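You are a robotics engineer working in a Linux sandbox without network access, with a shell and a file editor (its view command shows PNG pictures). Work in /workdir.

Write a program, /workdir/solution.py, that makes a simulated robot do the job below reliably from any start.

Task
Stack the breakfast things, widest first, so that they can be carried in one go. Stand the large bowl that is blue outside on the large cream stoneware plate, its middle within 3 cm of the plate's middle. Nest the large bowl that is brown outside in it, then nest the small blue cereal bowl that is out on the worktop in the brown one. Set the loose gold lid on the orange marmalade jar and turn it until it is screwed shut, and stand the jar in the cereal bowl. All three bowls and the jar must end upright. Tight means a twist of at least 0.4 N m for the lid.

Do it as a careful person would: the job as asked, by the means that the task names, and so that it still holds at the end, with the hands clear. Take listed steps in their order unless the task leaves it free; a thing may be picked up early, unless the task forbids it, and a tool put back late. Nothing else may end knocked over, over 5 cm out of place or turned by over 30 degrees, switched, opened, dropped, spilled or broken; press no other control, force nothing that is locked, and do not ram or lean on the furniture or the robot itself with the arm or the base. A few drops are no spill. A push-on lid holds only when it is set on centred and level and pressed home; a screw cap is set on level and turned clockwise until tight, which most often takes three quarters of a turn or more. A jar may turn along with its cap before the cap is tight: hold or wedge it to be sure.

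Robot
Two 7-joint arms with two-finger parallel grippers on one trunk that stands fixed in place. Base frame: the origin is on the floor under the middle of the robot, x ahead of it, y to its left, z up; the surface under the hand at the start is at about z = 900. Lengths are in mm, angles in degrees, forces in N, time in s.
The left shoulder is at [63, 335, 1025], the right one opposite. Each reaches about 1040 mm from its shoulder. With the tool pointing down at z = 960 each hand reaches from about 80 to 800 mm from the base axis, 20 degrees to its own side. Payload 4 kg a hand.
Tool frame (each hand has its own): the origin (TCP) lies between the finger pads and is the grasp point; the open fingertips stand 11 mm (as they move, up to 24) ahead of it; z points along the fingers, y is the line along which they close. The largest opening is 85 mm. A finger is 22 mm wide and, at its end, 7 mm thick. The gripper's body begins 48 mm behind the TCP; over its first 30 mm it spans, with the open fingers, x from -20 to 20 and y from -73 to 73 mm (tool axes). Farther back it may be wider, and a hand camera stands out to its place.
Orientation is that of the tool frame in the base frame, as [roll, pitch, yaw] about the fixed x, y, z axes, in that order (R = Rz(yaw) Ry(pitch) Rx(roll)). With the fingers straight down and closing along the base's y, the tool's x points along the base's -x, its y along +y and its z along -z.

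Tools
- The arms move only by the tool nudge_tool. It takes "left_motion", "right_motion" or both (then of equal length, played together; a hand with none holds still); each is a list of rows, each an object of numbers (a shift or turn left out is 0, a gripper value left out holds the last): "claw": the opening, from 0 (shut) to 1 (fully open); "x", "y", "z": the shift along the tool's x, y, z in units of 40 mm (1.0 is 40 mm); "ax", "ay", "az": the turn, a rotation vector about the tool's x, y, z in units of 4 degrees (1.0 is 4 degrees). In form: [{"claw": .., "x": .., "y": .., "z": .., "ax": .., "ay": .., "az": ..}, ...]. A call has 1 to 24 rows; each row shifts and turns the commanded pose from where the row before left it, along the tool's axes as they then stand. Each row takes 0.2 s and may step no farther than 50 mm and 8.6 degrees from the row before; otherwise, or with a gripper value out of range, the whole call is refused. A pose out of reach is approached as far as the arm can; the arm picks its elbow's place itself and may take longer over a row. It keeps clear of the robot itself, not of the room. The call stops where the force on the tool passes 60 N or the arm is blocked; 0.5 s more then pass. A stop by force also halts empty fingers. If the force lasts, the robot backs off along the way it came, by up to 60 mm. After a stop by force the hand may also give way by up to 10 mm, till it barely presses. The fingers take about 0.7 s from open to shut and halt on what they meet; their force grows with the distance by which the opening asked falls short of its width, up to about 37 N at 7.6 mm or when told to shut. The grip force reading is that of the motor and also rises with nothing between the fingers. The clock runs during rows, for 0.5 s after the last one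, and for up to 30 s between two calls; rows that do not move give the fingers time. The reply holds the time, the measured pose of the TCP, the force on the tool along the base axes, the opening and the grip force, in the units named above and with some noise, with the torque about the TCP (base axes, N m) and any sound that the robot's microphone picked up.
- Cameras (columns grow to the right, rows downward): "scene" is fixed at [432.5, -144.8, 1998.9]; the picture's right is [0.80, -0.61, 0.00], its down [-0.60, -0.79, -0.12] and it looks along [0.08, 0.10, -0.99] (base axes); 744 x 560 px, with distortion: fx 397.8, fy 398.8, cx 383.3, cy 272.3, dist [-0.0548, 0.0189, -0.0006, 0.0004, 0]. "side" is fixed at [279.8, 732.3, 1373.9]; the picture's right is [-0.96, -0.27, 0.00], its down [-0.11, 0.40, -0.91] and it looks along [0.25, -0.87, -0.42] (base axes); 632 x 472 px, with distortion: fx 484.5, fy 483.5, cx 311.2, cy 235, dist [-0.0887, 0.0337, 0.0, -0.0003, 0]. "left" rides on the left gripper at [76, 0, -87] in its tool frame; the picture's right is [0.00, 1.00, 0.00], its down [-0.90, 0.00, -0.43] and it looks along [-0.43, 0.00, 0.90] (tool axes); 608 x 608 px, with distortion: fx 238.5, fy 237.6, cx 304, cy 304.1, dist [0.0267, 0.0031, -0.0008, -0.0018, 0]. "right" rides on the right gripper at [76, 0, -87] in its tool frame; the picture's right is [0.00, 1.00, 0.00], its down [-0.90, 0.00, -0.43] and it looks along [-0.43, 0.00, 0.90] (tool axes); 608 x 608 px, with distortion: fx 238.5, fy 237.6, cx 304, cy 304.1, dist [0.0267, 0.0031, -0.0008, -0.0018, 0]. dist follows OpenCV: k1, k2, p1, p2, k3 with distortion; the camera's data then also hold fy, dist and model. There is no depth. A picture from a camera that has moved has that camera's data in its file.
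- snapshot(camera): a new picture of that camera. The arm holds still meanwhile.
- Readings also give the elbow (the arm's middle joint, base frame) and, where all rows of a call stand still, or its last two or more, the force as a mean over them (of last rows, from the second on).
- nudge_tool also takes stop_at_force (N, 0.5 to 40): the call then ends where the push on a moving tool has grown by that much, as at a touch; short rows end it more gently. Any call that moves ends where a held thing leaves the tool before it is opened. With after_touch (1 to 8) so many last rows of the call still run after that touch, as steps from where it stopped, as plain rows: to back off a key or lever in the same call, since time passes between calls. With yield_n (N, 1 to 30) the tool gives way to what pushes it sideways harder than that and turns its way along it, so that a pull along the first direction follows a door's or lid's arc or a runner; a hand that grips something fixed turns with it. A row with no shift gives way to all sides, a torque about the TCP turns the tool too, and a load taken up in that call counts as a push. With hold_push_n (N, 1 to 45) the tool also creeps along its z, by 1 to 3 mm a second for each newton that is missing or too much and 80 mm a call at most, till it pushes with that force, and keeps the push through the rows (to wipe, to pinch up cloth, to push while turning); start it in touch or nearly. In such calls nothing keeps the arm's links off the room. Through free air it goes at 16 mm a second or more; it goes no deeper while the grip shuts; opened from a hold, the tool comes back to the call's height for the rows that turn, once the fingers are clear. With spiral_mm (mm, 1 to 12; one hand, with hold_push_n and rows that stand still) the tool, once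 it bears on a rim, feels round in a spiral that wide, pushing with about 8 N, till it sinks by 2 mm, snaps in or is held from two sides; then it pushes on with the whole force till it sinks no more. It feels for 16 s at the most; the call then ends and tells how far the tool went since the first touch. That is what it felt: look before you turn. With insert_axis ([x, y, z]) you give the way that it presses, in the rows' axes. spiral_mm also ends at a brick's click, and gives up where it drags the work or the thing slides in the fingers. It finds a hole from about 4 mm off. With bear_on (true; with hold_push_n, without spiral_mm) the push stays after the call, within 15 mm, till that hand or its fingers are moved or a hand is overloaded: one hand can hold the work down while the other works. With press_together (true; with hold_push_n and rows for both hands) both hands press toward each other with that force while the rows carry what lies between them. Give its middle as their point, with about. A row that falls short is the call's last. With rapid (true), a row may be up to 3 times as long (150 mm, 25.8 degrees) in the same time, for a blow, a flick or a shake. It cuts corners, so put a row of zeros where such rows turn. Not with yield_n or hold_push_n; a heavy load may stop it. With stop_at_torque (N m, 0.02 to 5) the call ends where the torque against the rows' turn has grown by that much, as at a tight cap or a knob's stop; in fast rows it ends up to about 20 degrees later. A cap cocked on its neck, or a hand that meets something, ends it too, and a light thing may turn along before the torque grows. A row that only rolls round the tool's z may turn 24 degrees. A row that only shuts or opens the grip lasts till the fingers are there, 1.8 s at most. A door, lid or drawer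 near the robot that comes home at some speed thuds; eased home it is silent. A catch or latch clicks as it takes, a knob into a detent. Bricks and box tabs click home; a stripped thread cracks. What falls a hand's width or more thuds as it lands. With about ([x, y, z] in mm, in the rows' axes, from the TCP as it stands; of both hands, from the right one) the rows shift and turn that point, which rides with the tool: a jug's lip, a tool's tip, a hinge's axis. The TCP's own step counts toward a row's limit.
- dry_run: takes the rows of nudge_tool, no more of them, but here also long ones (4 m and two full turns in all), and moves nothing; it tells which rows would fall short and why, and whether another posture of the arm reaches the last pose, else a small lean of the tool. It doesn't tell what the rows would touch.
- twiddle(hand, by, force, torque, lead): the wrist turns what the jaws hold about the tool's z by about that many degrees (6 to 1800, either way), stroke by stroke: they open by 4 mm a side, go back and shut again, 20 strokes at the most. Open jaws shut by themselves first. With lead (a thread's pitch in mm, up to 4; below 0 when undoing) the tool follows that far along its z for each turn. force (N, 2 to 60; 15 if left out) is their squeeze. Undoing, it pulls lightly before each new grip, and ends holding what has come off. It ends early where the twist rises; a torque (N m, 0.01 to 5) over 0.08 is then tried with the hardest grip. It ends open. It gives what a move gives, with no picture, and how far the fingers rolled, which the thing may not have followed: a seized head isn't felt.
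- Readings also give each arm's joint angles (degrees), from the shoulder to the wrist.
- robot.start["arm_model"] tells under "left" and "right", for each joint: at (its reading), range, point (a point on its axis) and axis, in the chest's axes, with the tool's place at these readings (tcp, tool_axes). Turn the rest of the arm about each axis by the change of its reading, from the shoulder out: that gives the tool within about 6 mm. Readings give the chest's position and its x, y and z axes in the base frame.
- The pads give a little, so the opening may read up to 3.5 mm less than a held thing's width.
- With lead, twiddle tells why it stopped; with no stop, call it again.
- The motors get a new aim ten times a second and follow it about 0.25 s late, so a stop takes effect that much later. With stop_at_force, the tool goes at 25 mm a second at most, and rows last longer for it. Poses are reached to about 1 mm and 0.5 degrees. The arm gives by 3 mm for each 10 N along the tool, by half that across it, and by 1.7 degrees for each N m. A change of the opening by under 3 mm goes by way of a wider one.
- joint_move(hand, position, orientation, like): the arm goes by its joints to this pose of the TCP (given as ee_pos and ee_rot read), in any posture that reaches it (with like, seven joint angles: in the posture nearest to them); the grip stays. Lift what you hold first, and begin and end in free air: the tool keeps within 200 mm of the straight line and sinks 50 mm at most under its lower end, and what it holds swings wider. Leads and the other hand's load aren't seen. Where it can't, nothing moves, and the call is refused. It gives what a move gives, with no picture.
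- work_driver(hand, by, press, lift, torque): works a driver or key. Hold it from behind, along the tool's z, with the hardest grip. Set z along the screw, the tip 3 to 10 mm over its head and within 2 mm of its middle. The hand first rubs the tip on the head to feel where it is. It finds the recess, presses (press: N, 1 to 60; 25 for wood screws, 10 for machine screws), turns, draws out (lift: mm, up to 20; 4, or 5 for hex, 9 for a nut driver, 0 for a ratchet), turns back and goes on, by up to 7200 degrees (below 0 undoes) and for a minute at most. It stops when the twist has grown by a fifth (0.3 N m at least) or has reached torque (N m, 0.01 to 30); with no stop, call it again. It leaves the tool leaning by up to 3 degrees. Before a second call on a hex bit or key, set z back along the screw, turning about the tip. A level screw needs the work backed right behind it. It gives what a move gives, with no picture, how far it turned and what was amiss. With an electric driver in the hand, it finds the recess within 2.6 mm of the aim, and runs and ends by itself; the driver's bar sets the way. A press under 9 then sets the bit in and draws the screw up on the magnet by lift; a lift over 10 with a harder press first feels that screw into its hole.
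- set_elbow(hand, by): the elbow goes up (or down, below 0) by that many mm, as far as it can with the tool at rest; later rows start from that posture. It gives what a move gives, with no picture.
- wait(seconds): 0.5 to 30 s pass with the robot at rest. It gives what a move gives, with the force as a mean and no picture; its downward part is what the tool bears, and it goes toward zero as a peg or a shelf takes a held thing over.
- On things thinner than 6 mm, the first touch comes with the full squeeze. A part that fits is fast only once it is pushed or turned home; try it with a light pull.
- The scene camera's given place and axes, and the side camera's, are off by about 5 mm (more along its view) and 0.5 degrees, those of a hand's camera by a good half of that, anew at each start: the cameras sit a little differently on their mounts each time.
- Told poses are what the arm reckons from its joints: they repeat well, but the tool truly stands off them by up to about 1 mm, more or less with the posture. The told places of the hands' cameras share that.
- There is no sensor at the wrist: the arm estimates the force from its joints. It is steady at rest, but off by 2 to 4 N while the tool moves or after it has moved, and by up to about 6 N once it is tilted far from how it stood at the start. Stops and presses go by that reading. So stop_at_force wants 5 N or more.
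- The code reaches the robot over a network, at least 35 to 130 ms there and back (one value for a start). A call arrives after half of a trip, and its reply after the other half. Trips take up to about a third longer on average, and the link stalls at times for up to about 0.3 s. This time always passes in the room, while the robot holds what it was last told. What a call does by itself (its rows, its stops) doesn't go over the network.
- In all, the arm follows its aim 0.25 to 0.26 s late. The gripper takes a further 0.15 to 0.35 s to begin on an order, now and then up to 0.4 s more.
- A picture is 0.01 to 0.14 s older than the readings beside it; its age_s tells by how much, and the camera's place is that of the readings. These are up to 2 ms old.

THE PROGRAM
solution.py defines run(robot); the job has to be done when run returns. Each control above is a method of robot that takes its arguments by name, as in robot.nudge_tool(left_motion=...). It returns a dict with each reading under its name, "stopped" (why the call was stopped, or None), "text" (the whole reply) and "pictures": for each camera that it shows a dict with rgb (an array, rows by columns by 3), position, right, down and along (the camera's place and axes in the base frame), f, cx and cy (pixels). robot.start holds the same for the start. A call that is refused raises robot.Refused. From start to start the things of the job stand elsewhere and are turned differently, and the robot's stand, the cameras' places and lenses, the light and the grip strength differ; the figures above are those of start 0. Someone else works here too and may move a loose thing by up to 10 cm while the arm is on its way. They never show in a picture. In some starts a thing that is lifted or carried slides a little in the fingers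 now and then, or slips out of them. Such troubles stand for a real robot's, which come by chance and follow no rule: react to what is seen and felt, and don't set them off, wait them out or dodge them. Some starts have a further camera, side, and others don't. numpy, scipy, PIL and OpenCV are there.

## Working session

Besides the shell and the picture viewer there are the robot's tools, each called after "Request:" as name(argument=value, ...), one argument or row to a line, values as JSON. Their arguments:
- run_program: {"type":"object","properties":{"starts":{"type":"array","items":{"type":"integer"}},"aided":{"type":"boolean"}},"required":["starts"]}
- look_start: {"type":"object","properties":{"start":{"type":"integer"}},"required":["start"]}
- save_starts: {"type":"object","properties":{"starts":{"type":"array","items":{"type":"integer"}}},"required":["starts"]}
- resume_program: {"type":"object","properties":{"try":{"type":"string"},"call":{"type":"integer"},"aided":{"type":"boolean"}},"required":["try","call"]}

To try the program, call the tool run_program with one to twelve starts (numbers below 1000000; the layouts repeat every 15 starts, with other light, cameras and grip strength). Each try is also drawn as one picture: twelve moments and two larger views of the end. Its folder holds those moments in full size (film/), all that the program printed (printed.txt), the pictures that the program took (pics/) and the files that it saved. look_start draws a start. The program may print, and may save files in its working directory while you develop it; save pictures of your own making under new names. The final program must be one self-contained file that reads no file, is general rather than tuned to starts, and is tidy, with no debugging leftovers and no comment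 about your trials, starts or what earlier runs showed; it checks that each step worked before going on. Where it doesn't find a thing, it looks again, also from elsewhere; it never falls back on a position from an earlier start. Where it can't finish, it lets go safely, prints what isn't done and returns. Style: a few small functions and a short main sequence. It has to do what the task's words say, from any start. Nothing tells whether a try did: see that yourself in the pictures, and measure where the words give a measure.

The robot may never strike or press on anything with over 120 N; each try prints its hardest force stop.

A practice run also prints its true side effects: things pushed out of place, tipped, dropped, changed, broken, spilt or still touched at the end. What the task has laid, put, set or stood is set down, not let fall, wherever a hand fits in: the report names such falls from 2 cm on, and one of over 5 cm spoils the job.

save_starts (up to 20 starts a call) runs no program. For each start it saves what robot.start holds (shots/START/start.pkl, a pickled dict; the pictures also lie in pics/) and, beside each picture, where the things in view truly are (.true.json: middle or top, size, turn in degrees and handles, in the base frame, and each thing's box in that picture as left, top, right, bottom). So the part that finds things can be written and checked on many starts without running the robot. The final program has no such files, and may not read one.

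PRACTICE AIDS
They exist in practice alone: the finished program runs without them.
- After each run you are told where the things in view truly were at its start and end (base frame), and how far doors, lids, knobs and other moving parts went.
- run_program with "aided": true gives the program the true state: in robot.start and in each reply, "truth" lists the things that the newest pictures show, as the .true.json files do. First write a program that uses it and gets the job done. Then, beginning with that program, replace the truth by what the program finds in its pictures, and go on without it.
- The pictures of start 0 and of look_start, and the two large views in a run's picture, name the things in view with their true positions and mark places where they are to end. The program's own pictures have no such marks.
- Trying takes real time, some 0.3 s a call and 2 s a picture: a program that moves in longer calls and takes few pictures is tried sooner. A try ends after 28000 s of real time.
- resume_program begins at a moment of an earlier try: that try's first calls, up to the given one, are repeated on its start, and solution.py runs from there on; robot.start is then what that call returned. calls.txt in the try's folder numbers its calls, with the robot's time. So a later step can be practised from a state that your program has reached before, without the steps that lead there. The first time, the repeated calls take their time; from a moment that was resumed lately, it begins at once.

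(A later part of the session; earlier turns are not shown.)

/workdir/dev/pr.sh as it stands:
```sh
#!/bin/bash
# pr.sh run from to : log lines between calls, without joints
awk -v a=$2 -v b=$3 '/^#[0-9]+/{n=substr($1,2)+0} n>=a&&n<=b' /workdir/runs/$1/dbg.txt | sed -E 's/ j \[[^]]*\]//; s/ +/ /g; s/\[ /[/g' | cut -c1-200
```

View /workdir/tmp/ov.png

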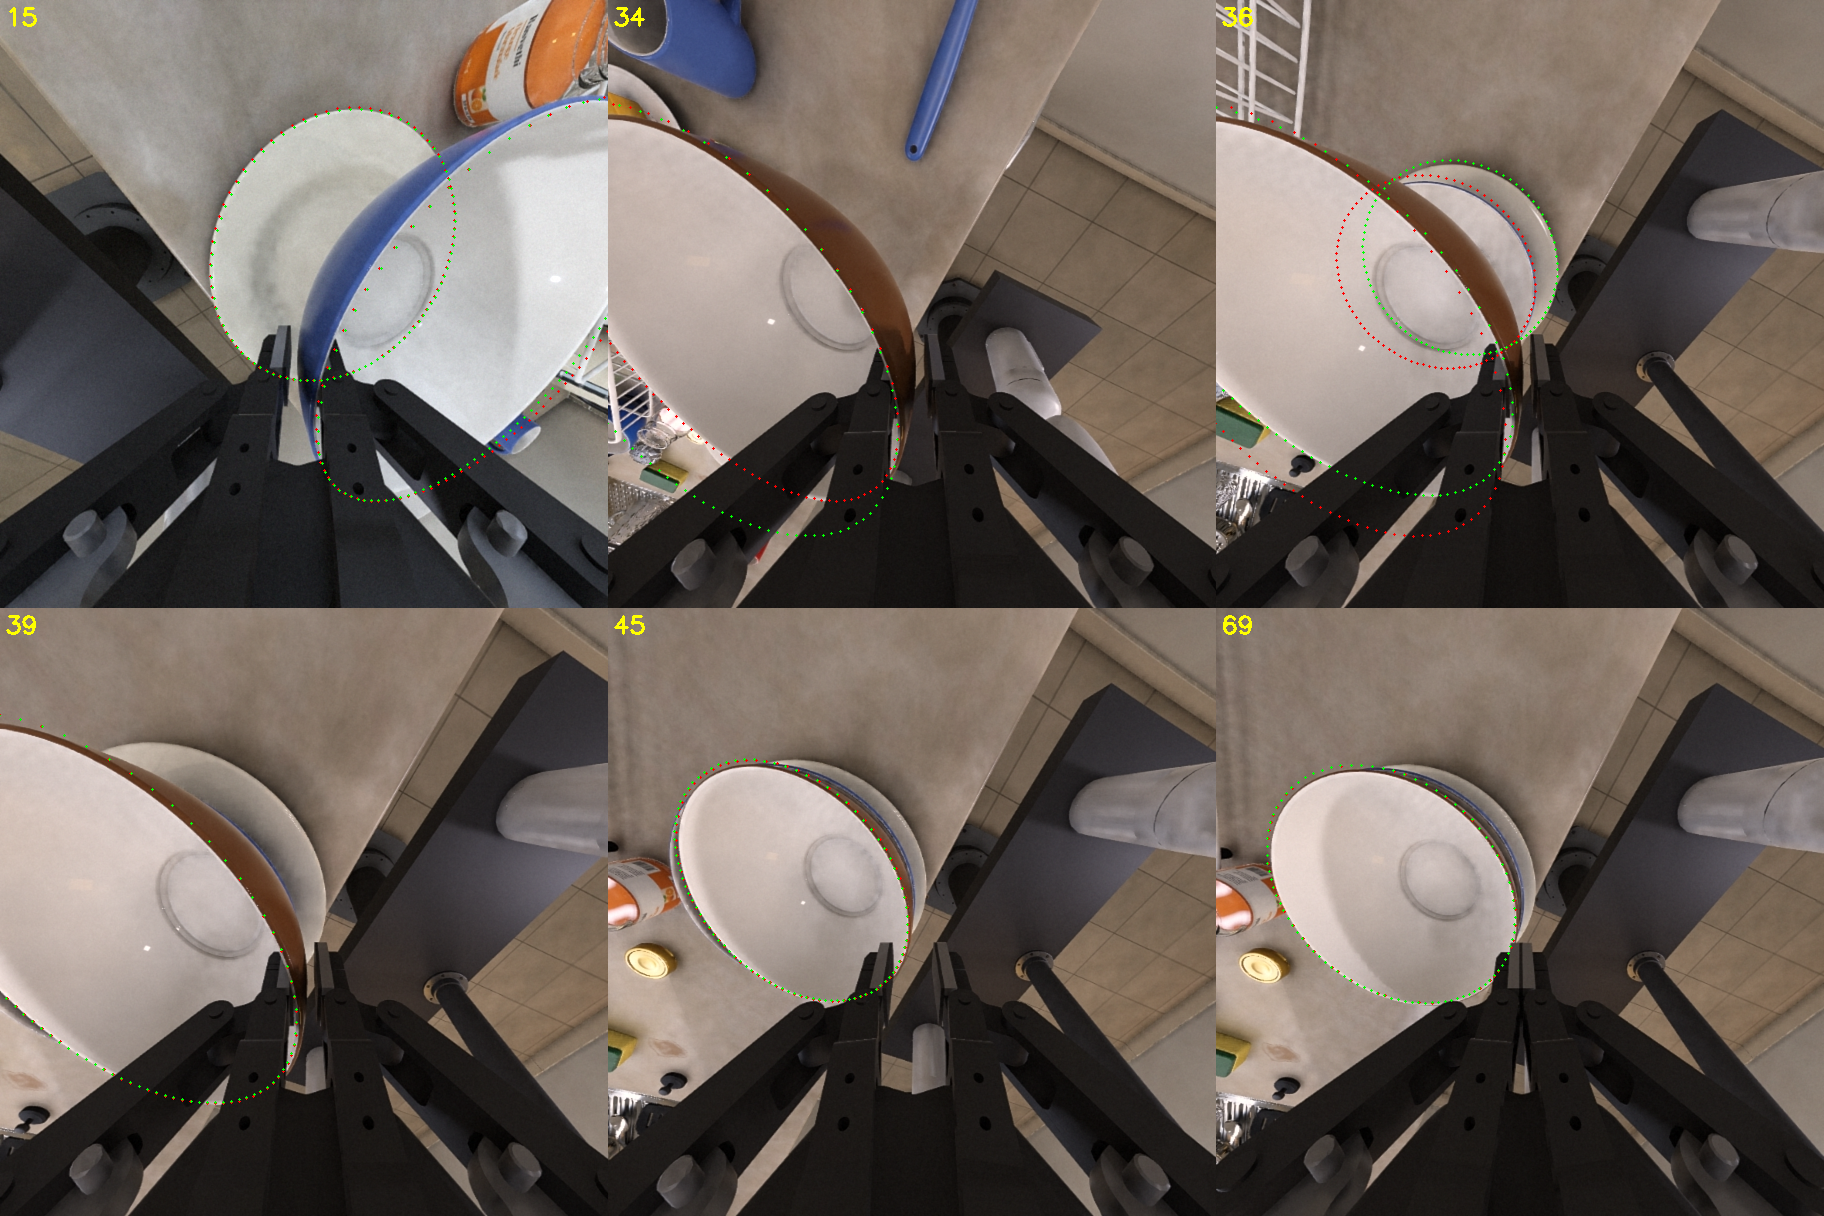

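```bash
cd /workdir && dev/pr.sh 010_start3 3 60 | grep -v '^ S [a-z ]* 3'
```

```text
#3 16.1 l move<travel [299.6 157.2 1164. ] F [0.1 -0.1 -0.2] Tz 0.0 o 46.4 0.1 
#4 20.2 l move<travel [251.8 168.2 1136.7] F [0.9 0.4 -1.5] Tz -0.09 o 46.4 0.0 
#5 24.4 l move<travel [203.5 180.6 1110.8] F [0.4 0.8 -1.8] Tz -0.09 o 46.4 0.0 
#6 26.1 l move<travel [204.1 179.8 1049.3] F [2.1 0.5 -2.7] Tz 0.04 o 46.4 0.0 
#7 snap left
 S blue bowl 1 [342. 180. 1000.] 0.62
 M blue bowl [338. 180. 1000. 0. 0.] -> [339.5 180.1 1000.2 0.1 -0.2] seen 0.82 match 0.98 TRUE [340 183 950] top 1000.0 tilt 0 yaw -95.0
#8 27.5 l move<pick_up [214.7 179.5 1025.7] F [0. -1.3 -2.5] Tz 0.1 o 46.4 0.0 
#9 30.5 l feel<<genexpr> [234.4 180. 978.1] F [0.4 -0.9 -0.4] Tz 0.05 o 46.4 0.0 
#10 31.9 l grip<pick_up [234.2 179.9 977.9] F [-0.6 -1.1 -0.9] Tz -0.13 o 12.8 37.5 
#11 33.0 l move<carry [233.3 179.8 998.3] F [1. 0.6 -8.1] Tz -0.12 o 13.1 38.4 
#12 snap left
 M blue bowl [338.8 180.2 1019.5 0.1 0.4] -> [338.7 183. 1019.7 -0.1 -0.5] seen 0.33 match 0.97 TRUE [338 185 970] top 1020.0 tilt 0 yaw -93.0
#13 35.6 l move<carry [232.3 179.8 1052.8] F [0.5 0.5 -8.4] Tz -0.13 o 24.3 38.4 
#14 snap left
 M blue bowl [337.5 183.3 1075.3 -0.2 -1.1] -> [335.6 183.3 1009.3 -0.3 28.9] seen 0.67 match 0.95 TRUE [309 185 968] top 1018.0 tilt 29 yaw -91.0
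#15 38.0 l move<carry [231.6 180.2 1117.7] F [1.7 0.4 -8.1] Tz -0.26 o 24.3 38.8 
#16 snap left
 M blue bowl [335.4 183.7 1075.3 -0.1 28.3] -> [335.3 184. 1075.1 -0.3 28.2] seen 0.67 match 1.00 TRUE [309 185 1034] top 1084.0 tilt 29 yaw -91.0
#17 43.9 l move<carry [267.4 -43.1 1075.1] F [-0.4 0. -8.8] Tz -0.09 o 24.3 38.8 left hand out of reach, approached as far as the arm can: row 12 (row 12: the arm would meet the robot's body; short by
!! blue bowl: the left hand did not get there (fell short)
#18 44.8 l move<carry [267.4 -42.9 1075.3] F [-0.4 -0.1 -8.3] Tz 0.0 o 24.3 38.7 
#19 48.0 l move<carry [228.8 176.3 1062. ] F [2.6 -1.4 -9. ] Tz 0.27 o 24.3 39.0 
#20 52.6 l feel<put_back [227.4 174.5 986.6] F [-2.4 1.8 -6.7] Tz -0.26 o 24.3 38.8 
#21 53.6 l feel<put_back [227.4 174.7 986.6] F [-1.6 1.2 -6.4] Tz -0.16 o 24.3 39.2 left hand out of reach, approached as far as the arm can: row 2 (row 2: joint 4, 7 at its end (1 is at the shoulder)
#22 54.9 l grip<let_go [228.3 175.3 986.8] F [0.6 1.4 -1.8] Tz -0.1 o 35.5 0.1 
#23 57.3 l move<let_go [161.7 174. 1042.7] F [-0.8 -0.4 -1.6] Tz -0.01 o 35.5 0.0 
#24 58.5 l move<travel [160.9 174.5 1109.7] F [1.4 1.6 -2.2] Tz -0.19 o 35.5 0.2 
#25 61.1 l move<travel [359. 370.2 1220.8] F [0.7 0.2 -1.6] Tz 0.04 o 35.5 0.0 
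#26 snap left
#27 snap right
#28 snap scene
#29 65.0 l move<travel [200.1 178. 1109.4] F [0.8 0.1 0.9] Tz 0.08 o 45.6 0.0 
#30 66.6 l move<travel [200.7 177.8 1049.8] F [0.6 1.8 -1.5] Tz -0.08 o 45.6 0.1 
#31 snap left
 S blue bowl 1 [338.2 177.8 1000. ] 0.61
 M blue bowl [334.2 177.8 1000. 0. 0. ] -> [336.1 177.8 1000. 0.1 -0.1] seen 0.82 match 0.97 TRUE [337 181 950] top 1000.0 tilt 0 yaw -91.0
#32 68.0 l move<pick_up [211.8 177.8 1025.5] F [1.5 0.5 -2.6] Tz 0.11 o 45.6 0.1 
#33 71.0 l feel<<genexpr> [230.5 178.1 977.8] F [1.3 1.3 -2.9] Tz 0.07 o 45.6 0.0 
#34 72.6 l grip<pick_up [230.6 177.3 977.8] F [-1.4 0.6 -0.6] Tz 0.09 o 12.0 38.3 
#35 73.6 l move<carry [229.9 177.1 998.2] F [1.4 0.8 -6.9] Tz -0.15 o 12.0 38.7 
#36 snap left
 M blue bowl [335.5 177.5 1019.8 -0. 0.2] -> [335.6 179.1 1019.7 0.2 -1. ] seen 0.30 match 0.92 TRUE [335 182 970] top 1020.0 tilt 1 yaw -90.0
#37 75.8 l move<carry [229.2 177.6 1052.6] F [0.1 -0.3 -8.2] Tz -0.1 o 12.0 38.1 
#38 snap left
 M blue bowl [334.5 180. 1075.9 0.1 -2. ] -> [334.4 179.5 1076.2 -0.1 -1.8] seen 0.31 match 0.95 TRUE [335 182 1027] top 1077.0 tilt 2 yaw -90.0
#39 80.6 l move<carry [282.4 -103.8 1055.8] F [0.3 1. -9.3] Tz -0.09 o 12.0 38.1 
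#40 snap left
 M blue bowl [388.2 -102.3 1076.3 0. -0.1] -> [388.2 -102. 1076.2 -0.1 -0. ] seen 0.32 match 0.92 TRUE [388 -100 1027] top 1077.0 tilt 0 yaw -90.0
 S plate 1 [389. -102. 924.] 0.63
 M plate [389. -102. 924. 0. 0.] -> [388.5 -102.6 923.8 -0.4 -0. ] seen 0.42 match 1.00 TRUE [390 -100 912] top 924.0 tilt 0 yaw -90.0
#41 82.8 l move<carry [283.1 -104.5 1015.1] F [1.1 0.8 -8.7] Tz 0.09 o 12.0 38.4 
#42 snap left
 M blue bowl [388.9 -102.5 1035.5 -0.1 -0. ] -> [388.5 -102.5 1035.9 -0.1 0. ] seen 0.32 match 1.00 TRUE [388 -100 986] top 1036.0 tilt 0 yaw -90.0
#43 84.9 l move<carry [283. -104.4 1005. ] F [-0.8 0.2 -7.6] Tz 0.08 o 12.0 38.2 
#44 86.9 l feel<lower [282.6 -104.3 986.1] F [-1.4 -1.8 -7.4] Tz -0.18 o 11.5 38.1 TOUCH 
#45 88.4 l grip<let_go [283.7 -104.5 986.4] F [2.5 -0.8 -0.5] Tz 0.15 o 22.1 0.0 
#46 90.8 l move<let_go [252.8 -104.5 1068.3] F [0.6 1.4 -0.6] Tz -0.3 o 22.4 0.0 
#47 snap left
 S blue bowl 1 [387.7 -102.5 1008.2] 0.5
 M blue bowl [387.7 -102.5 1008.2 0. -0.7] -> [388.1 -102.3 1007.7 0.2 -0.1] seen 0.78 match 0.98 TRUE [389 -99 958] top 1008.0 tilt 0 yaw -90.0
#48 92.0 l move<travel [253.5 -105. 1110. ] F [1. -2. -1.2] Tz -0.16 o 22.1 0.0 
#49 96.0 l move<travel [358.5 370.3 1220. ] F [0.4 0.7 -1.8] Tz -0.19 o 22.1 0.0 
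#50 98.0 r move<travel [246.9 -499.2 1110. ] F [0.6 -1. 0.1] Tz 0.14 o 46.4 0.1 
#51 99.6 r move<travel [247.4 -499.4 1048.9] F [1. -0.9 1.3] Tz 0.13 o 46.4 0.0 
#52 snap right
 S brown bowl 1 [365. -438. 1000.] 0.67
 M brown bowl [364. -445. 1000. 0. 0.] -> [365.6 -439.5 999.3 0.1 -0.2] seen 0.82 match 0.96 TRUE [364 -439 950] top 1000.0 tilt 0 yaw 95.0
#53 101.1 r move<pick_up [257.7 -489.8 1025.3] F [0.9 -0.6 -0.7] Tz 0.01 o 46.4 0.2 
#54 104.1 r feel<<genexpr> [275.3 -481.5 976.8] F [-1. -0.8 0.4] Tz 0.11 o 46.4 0.0 
#55 105.7 r grip<pick_up [275.3 -481.6 976.3] F [-0.9 0.1 -0.4] Tz 0.04 o 12.0 37.8 
#56 108.1 r move<carry [271.4 -482.9 1020.9] F [-0.4 -0.4 -2.7] Tz -0.02 o 14.4 28.3 
#57 snap right
 M brown bowl [364.3 -440.1 1019.1 -5.5 12.7] -> [365.6 -440.4 1013.3 -6.9 14.5] seen 0.40 match 0.96 TRUE [352 -446 961] top 1011.0 tilt 17 yaw 96.0
#58 111.5 r move<carry [270.2 -482.6 1150.2] F [0.8 -0.1 0.1] Tz -0.01 o 0.0 28.6 stopped in row 10 (right hand): the held thing left the tool; the commanded pose is now the measured one 
!! brown bowl: the right hand did not get there (stopped in row 10 (right hand): the held thing left the tool; the commanded pose is now the measured one)
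#59 118.1 r feel<put_back [269.9 -483.8 1002.3] F [1.8 0.1 1.5] Tz 0.07 o 0.0 28.9 heard: crash
#60 119.1 r feel<put_back [270.7 -482.1 1003.4] F [0.3 1.2 0.5] Tz -0.04 o 0.0 29.1 
```

View /workdir/runs/010_start3/film.png

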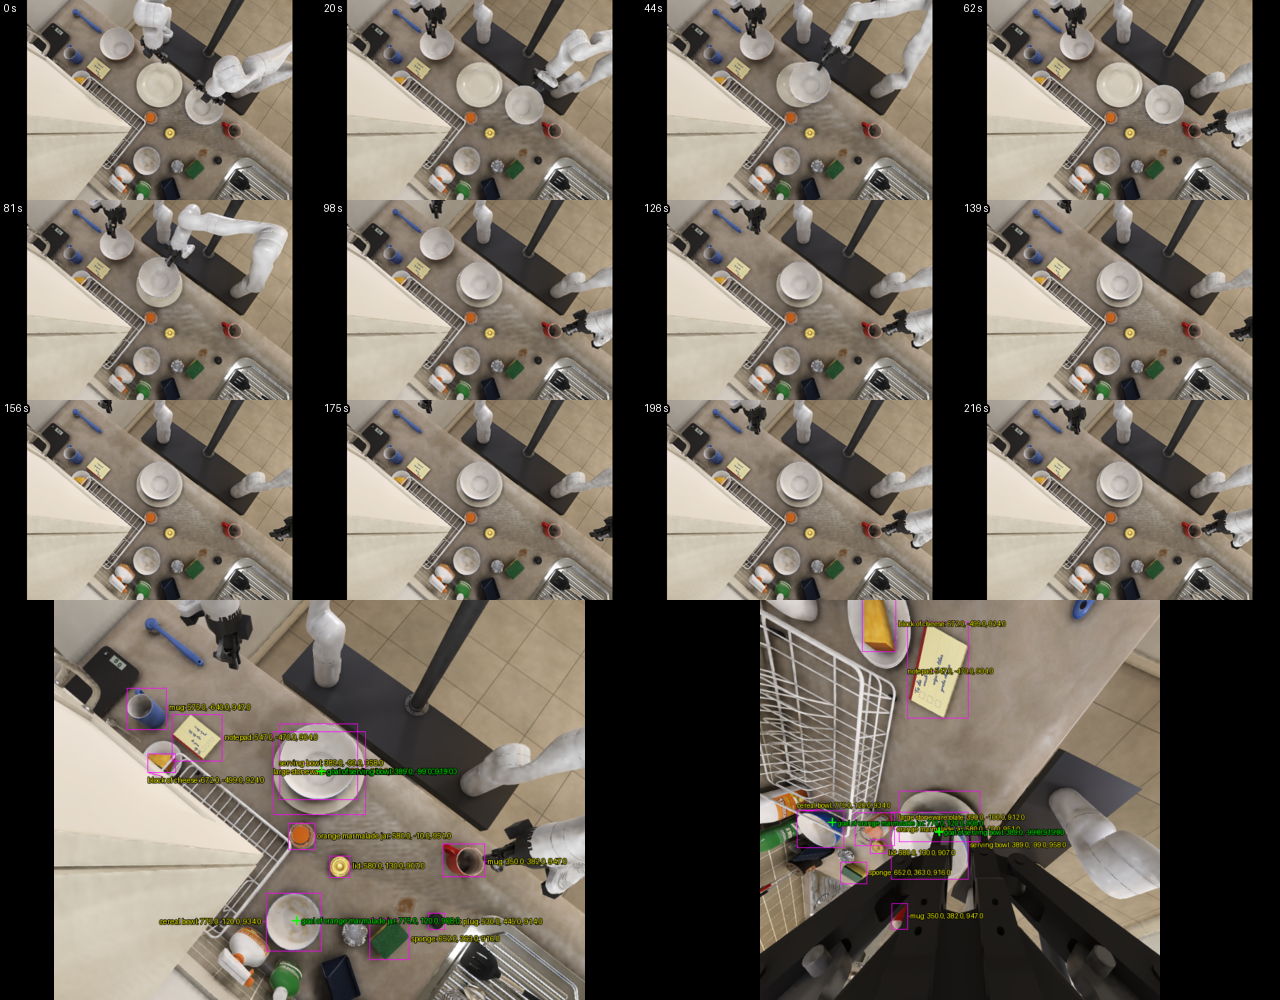

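```bash
cd /workdir && dev/pr.sh 010_start2 22 60 | grep -v '^ S [a-z ]* 3'; grep -n "#17 \|#21 " runs/010_start3/dbg.txt
```

```text
#22 snap left
 S blue bowl 1 [491.5 -4.6 1007.9] 0.49
 M blue bowl [491.5 -0.6 1007.9 -0.1 -0.2] -> [491.1 -2.3 1007.6 -0. 0.4] seen 0.76 match 1.00 TRUE [489 -2 958] top 1008.0 tilt 0 yaw -96.0
#23 51.0 l move<travel [366. 67.6 1111. ] F [0.6 -1.8 0.5] Tz -0.03 o 25.6 0.3 
#24 53.8 l move<travel [359.7 369.7 1220.2] F [0. -0.4 0.9] Tz -0.16 o 25.6 0.1 
#25 55.2 r move<travel [352.4 -337. 1110.1] F [0.3 -1.3 -1. ] Tz 0.21 o 46.4 0.1 
#26 56.8 r move<travel [351.8 -337.3 1048.9] F [0.1 -2.2 -0.1] Tz 0.2 o 46.4 0.0 
#27 snap right
 S brown bowl 1 [472. -278. 1000.] 0.69
 M brown bowl [469. -283. 1000. 0. 0.] -> [471.4 -278.6 1000.2 0.5 -0.7] seen 0.81 match 1.00 TRUE [470 -280 950] top 1000.0 tilt 0 yaw -90.0
#28 58.2 r move<pick_up [362.8 -329.9 1024.5] F [1.4 -1.4 -1.3] Tz 0.09 o 46.4 0.2 
#29 60.2 r feel<<genexpr> [370. -325.5 1009.7] F [-0.1 -1.2 2.1] Tz 0.16 o 46.4 0.1 TOUCH 
#30 61.3 r feel<<genexpr> [369.4 -326.1 1009.6] F [0.4 -0.6 1.4] Tz 0.09 o 46.4 0.9 TOUCH 
!! brown bowl: the fingers met something at the brown bowl
#31 62.3 r grip<let_go [369.3 -326.3 1008.5] F [-0.2 0.1 1. ] Tz -0.03 o 57.3 0.0 
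#32 64.7 r move<let_go [339.2 -341.1 1089.3] F [0.8 -1.4 -0.8] Tz 0.07 o 57.3 0.0 
#33 65.7 r move<travel [338.8 -341.1 1109.8] F [3.4 -1.1 -1.9] Tz 0.05 o 57.3 0.1 
#34 67.1 r move<travel [360.2 -369.9 1219.5] F [2.3 -1.5 -1. ] Tz 0.0 o 57.3 0.0 
#35 snap left
#36 snap right
#37 snap scene
#38 70.4 r move<travel [340.9 -380.9 1110.3] F [1.2 -1.6 0.1] Tz 0.18 o 46.4 0.0 
#39 72.0 r move<travel [342.5 -380.6 1049.3] F [1.6 -1.5 -0.2] Tz 0.07 o 46.4 0.1 
#40 snap right
 S brown bowl 1 [471.4 -368.6 1000. ] 0.66
 M brown bowl [470.4 -369.6 1000. 0. 0. ] -> [469.6 -370.8 1000.6 0.4 -0.8] seen 0.82 match 0.97 TRUE [468 -372 950] top 1000.0 tilt 0 yaw -92.0
#41 73.5 r move<pick_up [350.7 -381.5 1025.5] F [1.1 -0.6 1. ] Tz 0.02 o 46.4 0.1 
#42 76.5 r feel<<genexpr> [370.3 -379.8 977.3] F [0.4 0. 0.3] Tz -0.05 o 46.4 0.1 
#43 78.7 r grip<pick_up [370.2 -379.5 976.8] F [-1. -2.5 -2.9] Tz 0.21 o 13.4 35.2 
#44 81.1 r move<carry [366.6 -380.7 1025.1] F [1.7 -1.1 -7.9] Tz -0.02 o 13.4 35.8 
#45 snap right
 M brown bowl [468.8 -371.8 1022.8 -1.1 13.8] -> [469.3 -366.2 1023.3 -1.6 14.3] seen 0.32 match 1.00 TRUE [456 -369 974] top 1024.0 tilt 15 yaw -89.0
#46 85.3 r move<carry [364.9 -380.1 1157.7] F [1.1 -1.8 -7. ] Tz 0.1 o 13.4 35.3 
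#47 snap right
 M brown bowl [467.6 -365.4 1157.3 -1.7 13.5] -> [467.7 -365.6 1157.6 -1.7 13.2] seen 0.32 match 0.92 TRUE [455 -368 1108] top 1158.0 tilt 14 yaw -89.0
#48 90.5 r move<carry [390.6 -16.9 1160.6] F [0.1 -3.1 -6.9] Tz 0.0 o 13.4 35.5 
#49 snap right
 M brown bowl [493.4 -2.4 1159.4 -1.8 13.8] -> [493.1 -2.2 1159.2 -1.8 13.9] seen 0.32 match 0.84 TRUE [479 -5 1110] top 1160.0 tilt 15 yaw -89.0
 S blue bowl 1 [469.1 -18.3 1007.6] 0.43
 M blue bowl [491.1 -2.3 1007.6 -0. 0.4] -> [468.9 -19.9 995.6 0. 0. ] seen 0.47 match 1.00 TRUE [489 -2 958] top 1008.0 tilt 0 yaw -96.0
#50 92.5 r move<carry [368.7 -34.3 1160.2] F [-0.5 -2.3 -4.7] Tz 0.04 o 13.4 35.5 
#51 94.9 r move<carry [368.4 -34.1 1049.5] F [1.6 -1.3 -5.3] Tz 0.11 o 13.4 36.0 
#52 snap right
 M brown bowl [470.9 -19.1 1048.9 -2.3 13.3] -> [470.9 -19.2 1048.9 -2.3 13.2] seen 0.32 match 1.00 TRUE [458 -23 999] top 1049.0 tilt 14 yaw -89.0
#53 96.7 r move<carry [367.6 -34.4 1039.5] F [0.1 0.6 -4. ] Tz 0.41 o 12.5 36.3 
#54 98.0 r feel<lower [367.7 -34.2 1032.9] F [1. -1.2 -6.2] Tz 0.26 o 12.5 36.4 TOUCH 
#55 99.4 r feel<lower [367.4 -34.1 1029.6] F [0.4 -1.5 -3.3] Tz 0.03 o 12.2 37.3 TOUCH 
#56 101.3 r grip<let_go [368.7 -33.8 1029.6] F [2.6 -0.5 1.1] Tz 0.08 o 24.0 0.5 
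#57 103.7 r move<let_go [355. -34.8 1115.9] F [0. 0.3 0.3] Tz -0.03 o 23.7 0.1 
#58 snap right
 S brown bowl 1 [450.8 -28. 1030.8] 0.36
 M brown bowl [469.8 -19. 1030.8 -2.1 12.3] -> [470.1 -15.1 1032.4 -9.3 14. ] seen 0.76 match 1.00 TRUE [455 -24 985] top 1035.0 tilt 18 yaw -85.0
#59 105.0 r move<press_level [387.6 -70.1 1116.3] F [0. 0.2 0.1] Tz 0.14 o 0.0 30.0 
#60 106.2 r move<press_level [388.1 -68.8 1091.6] F [-0.1 -1. 0.5] Tz 0.12 o 0.0 29.8 
28:#17 43.9 l move<carry [ 267.4  -43.1 1075.1] F [-0.4  0.  -8.8] Tz -0.09 o 24.3 38.8 j [-40, -28, -104, 102, 17, 55, -168]  left hand out of reach, approached as far as the arm can: row 12 (row 12: the arm would meet the robot's body; short by 22.0 mm and 2.0 degrees)
33:#21 53.6 l feel<put_back [227.4 174.7 986.6] F [-1.6  1.2 -6.4] Tz -0.16 o 24.3 39.2 j [3, -39, -69, 145, 19, 35, -176]  left hand out of reach, approached as far as the arm can: row 2 (row 2: joint 4, 7 at its end (1 is at the shoulder); short by 3.0 mm and 0.0 degrees)
```

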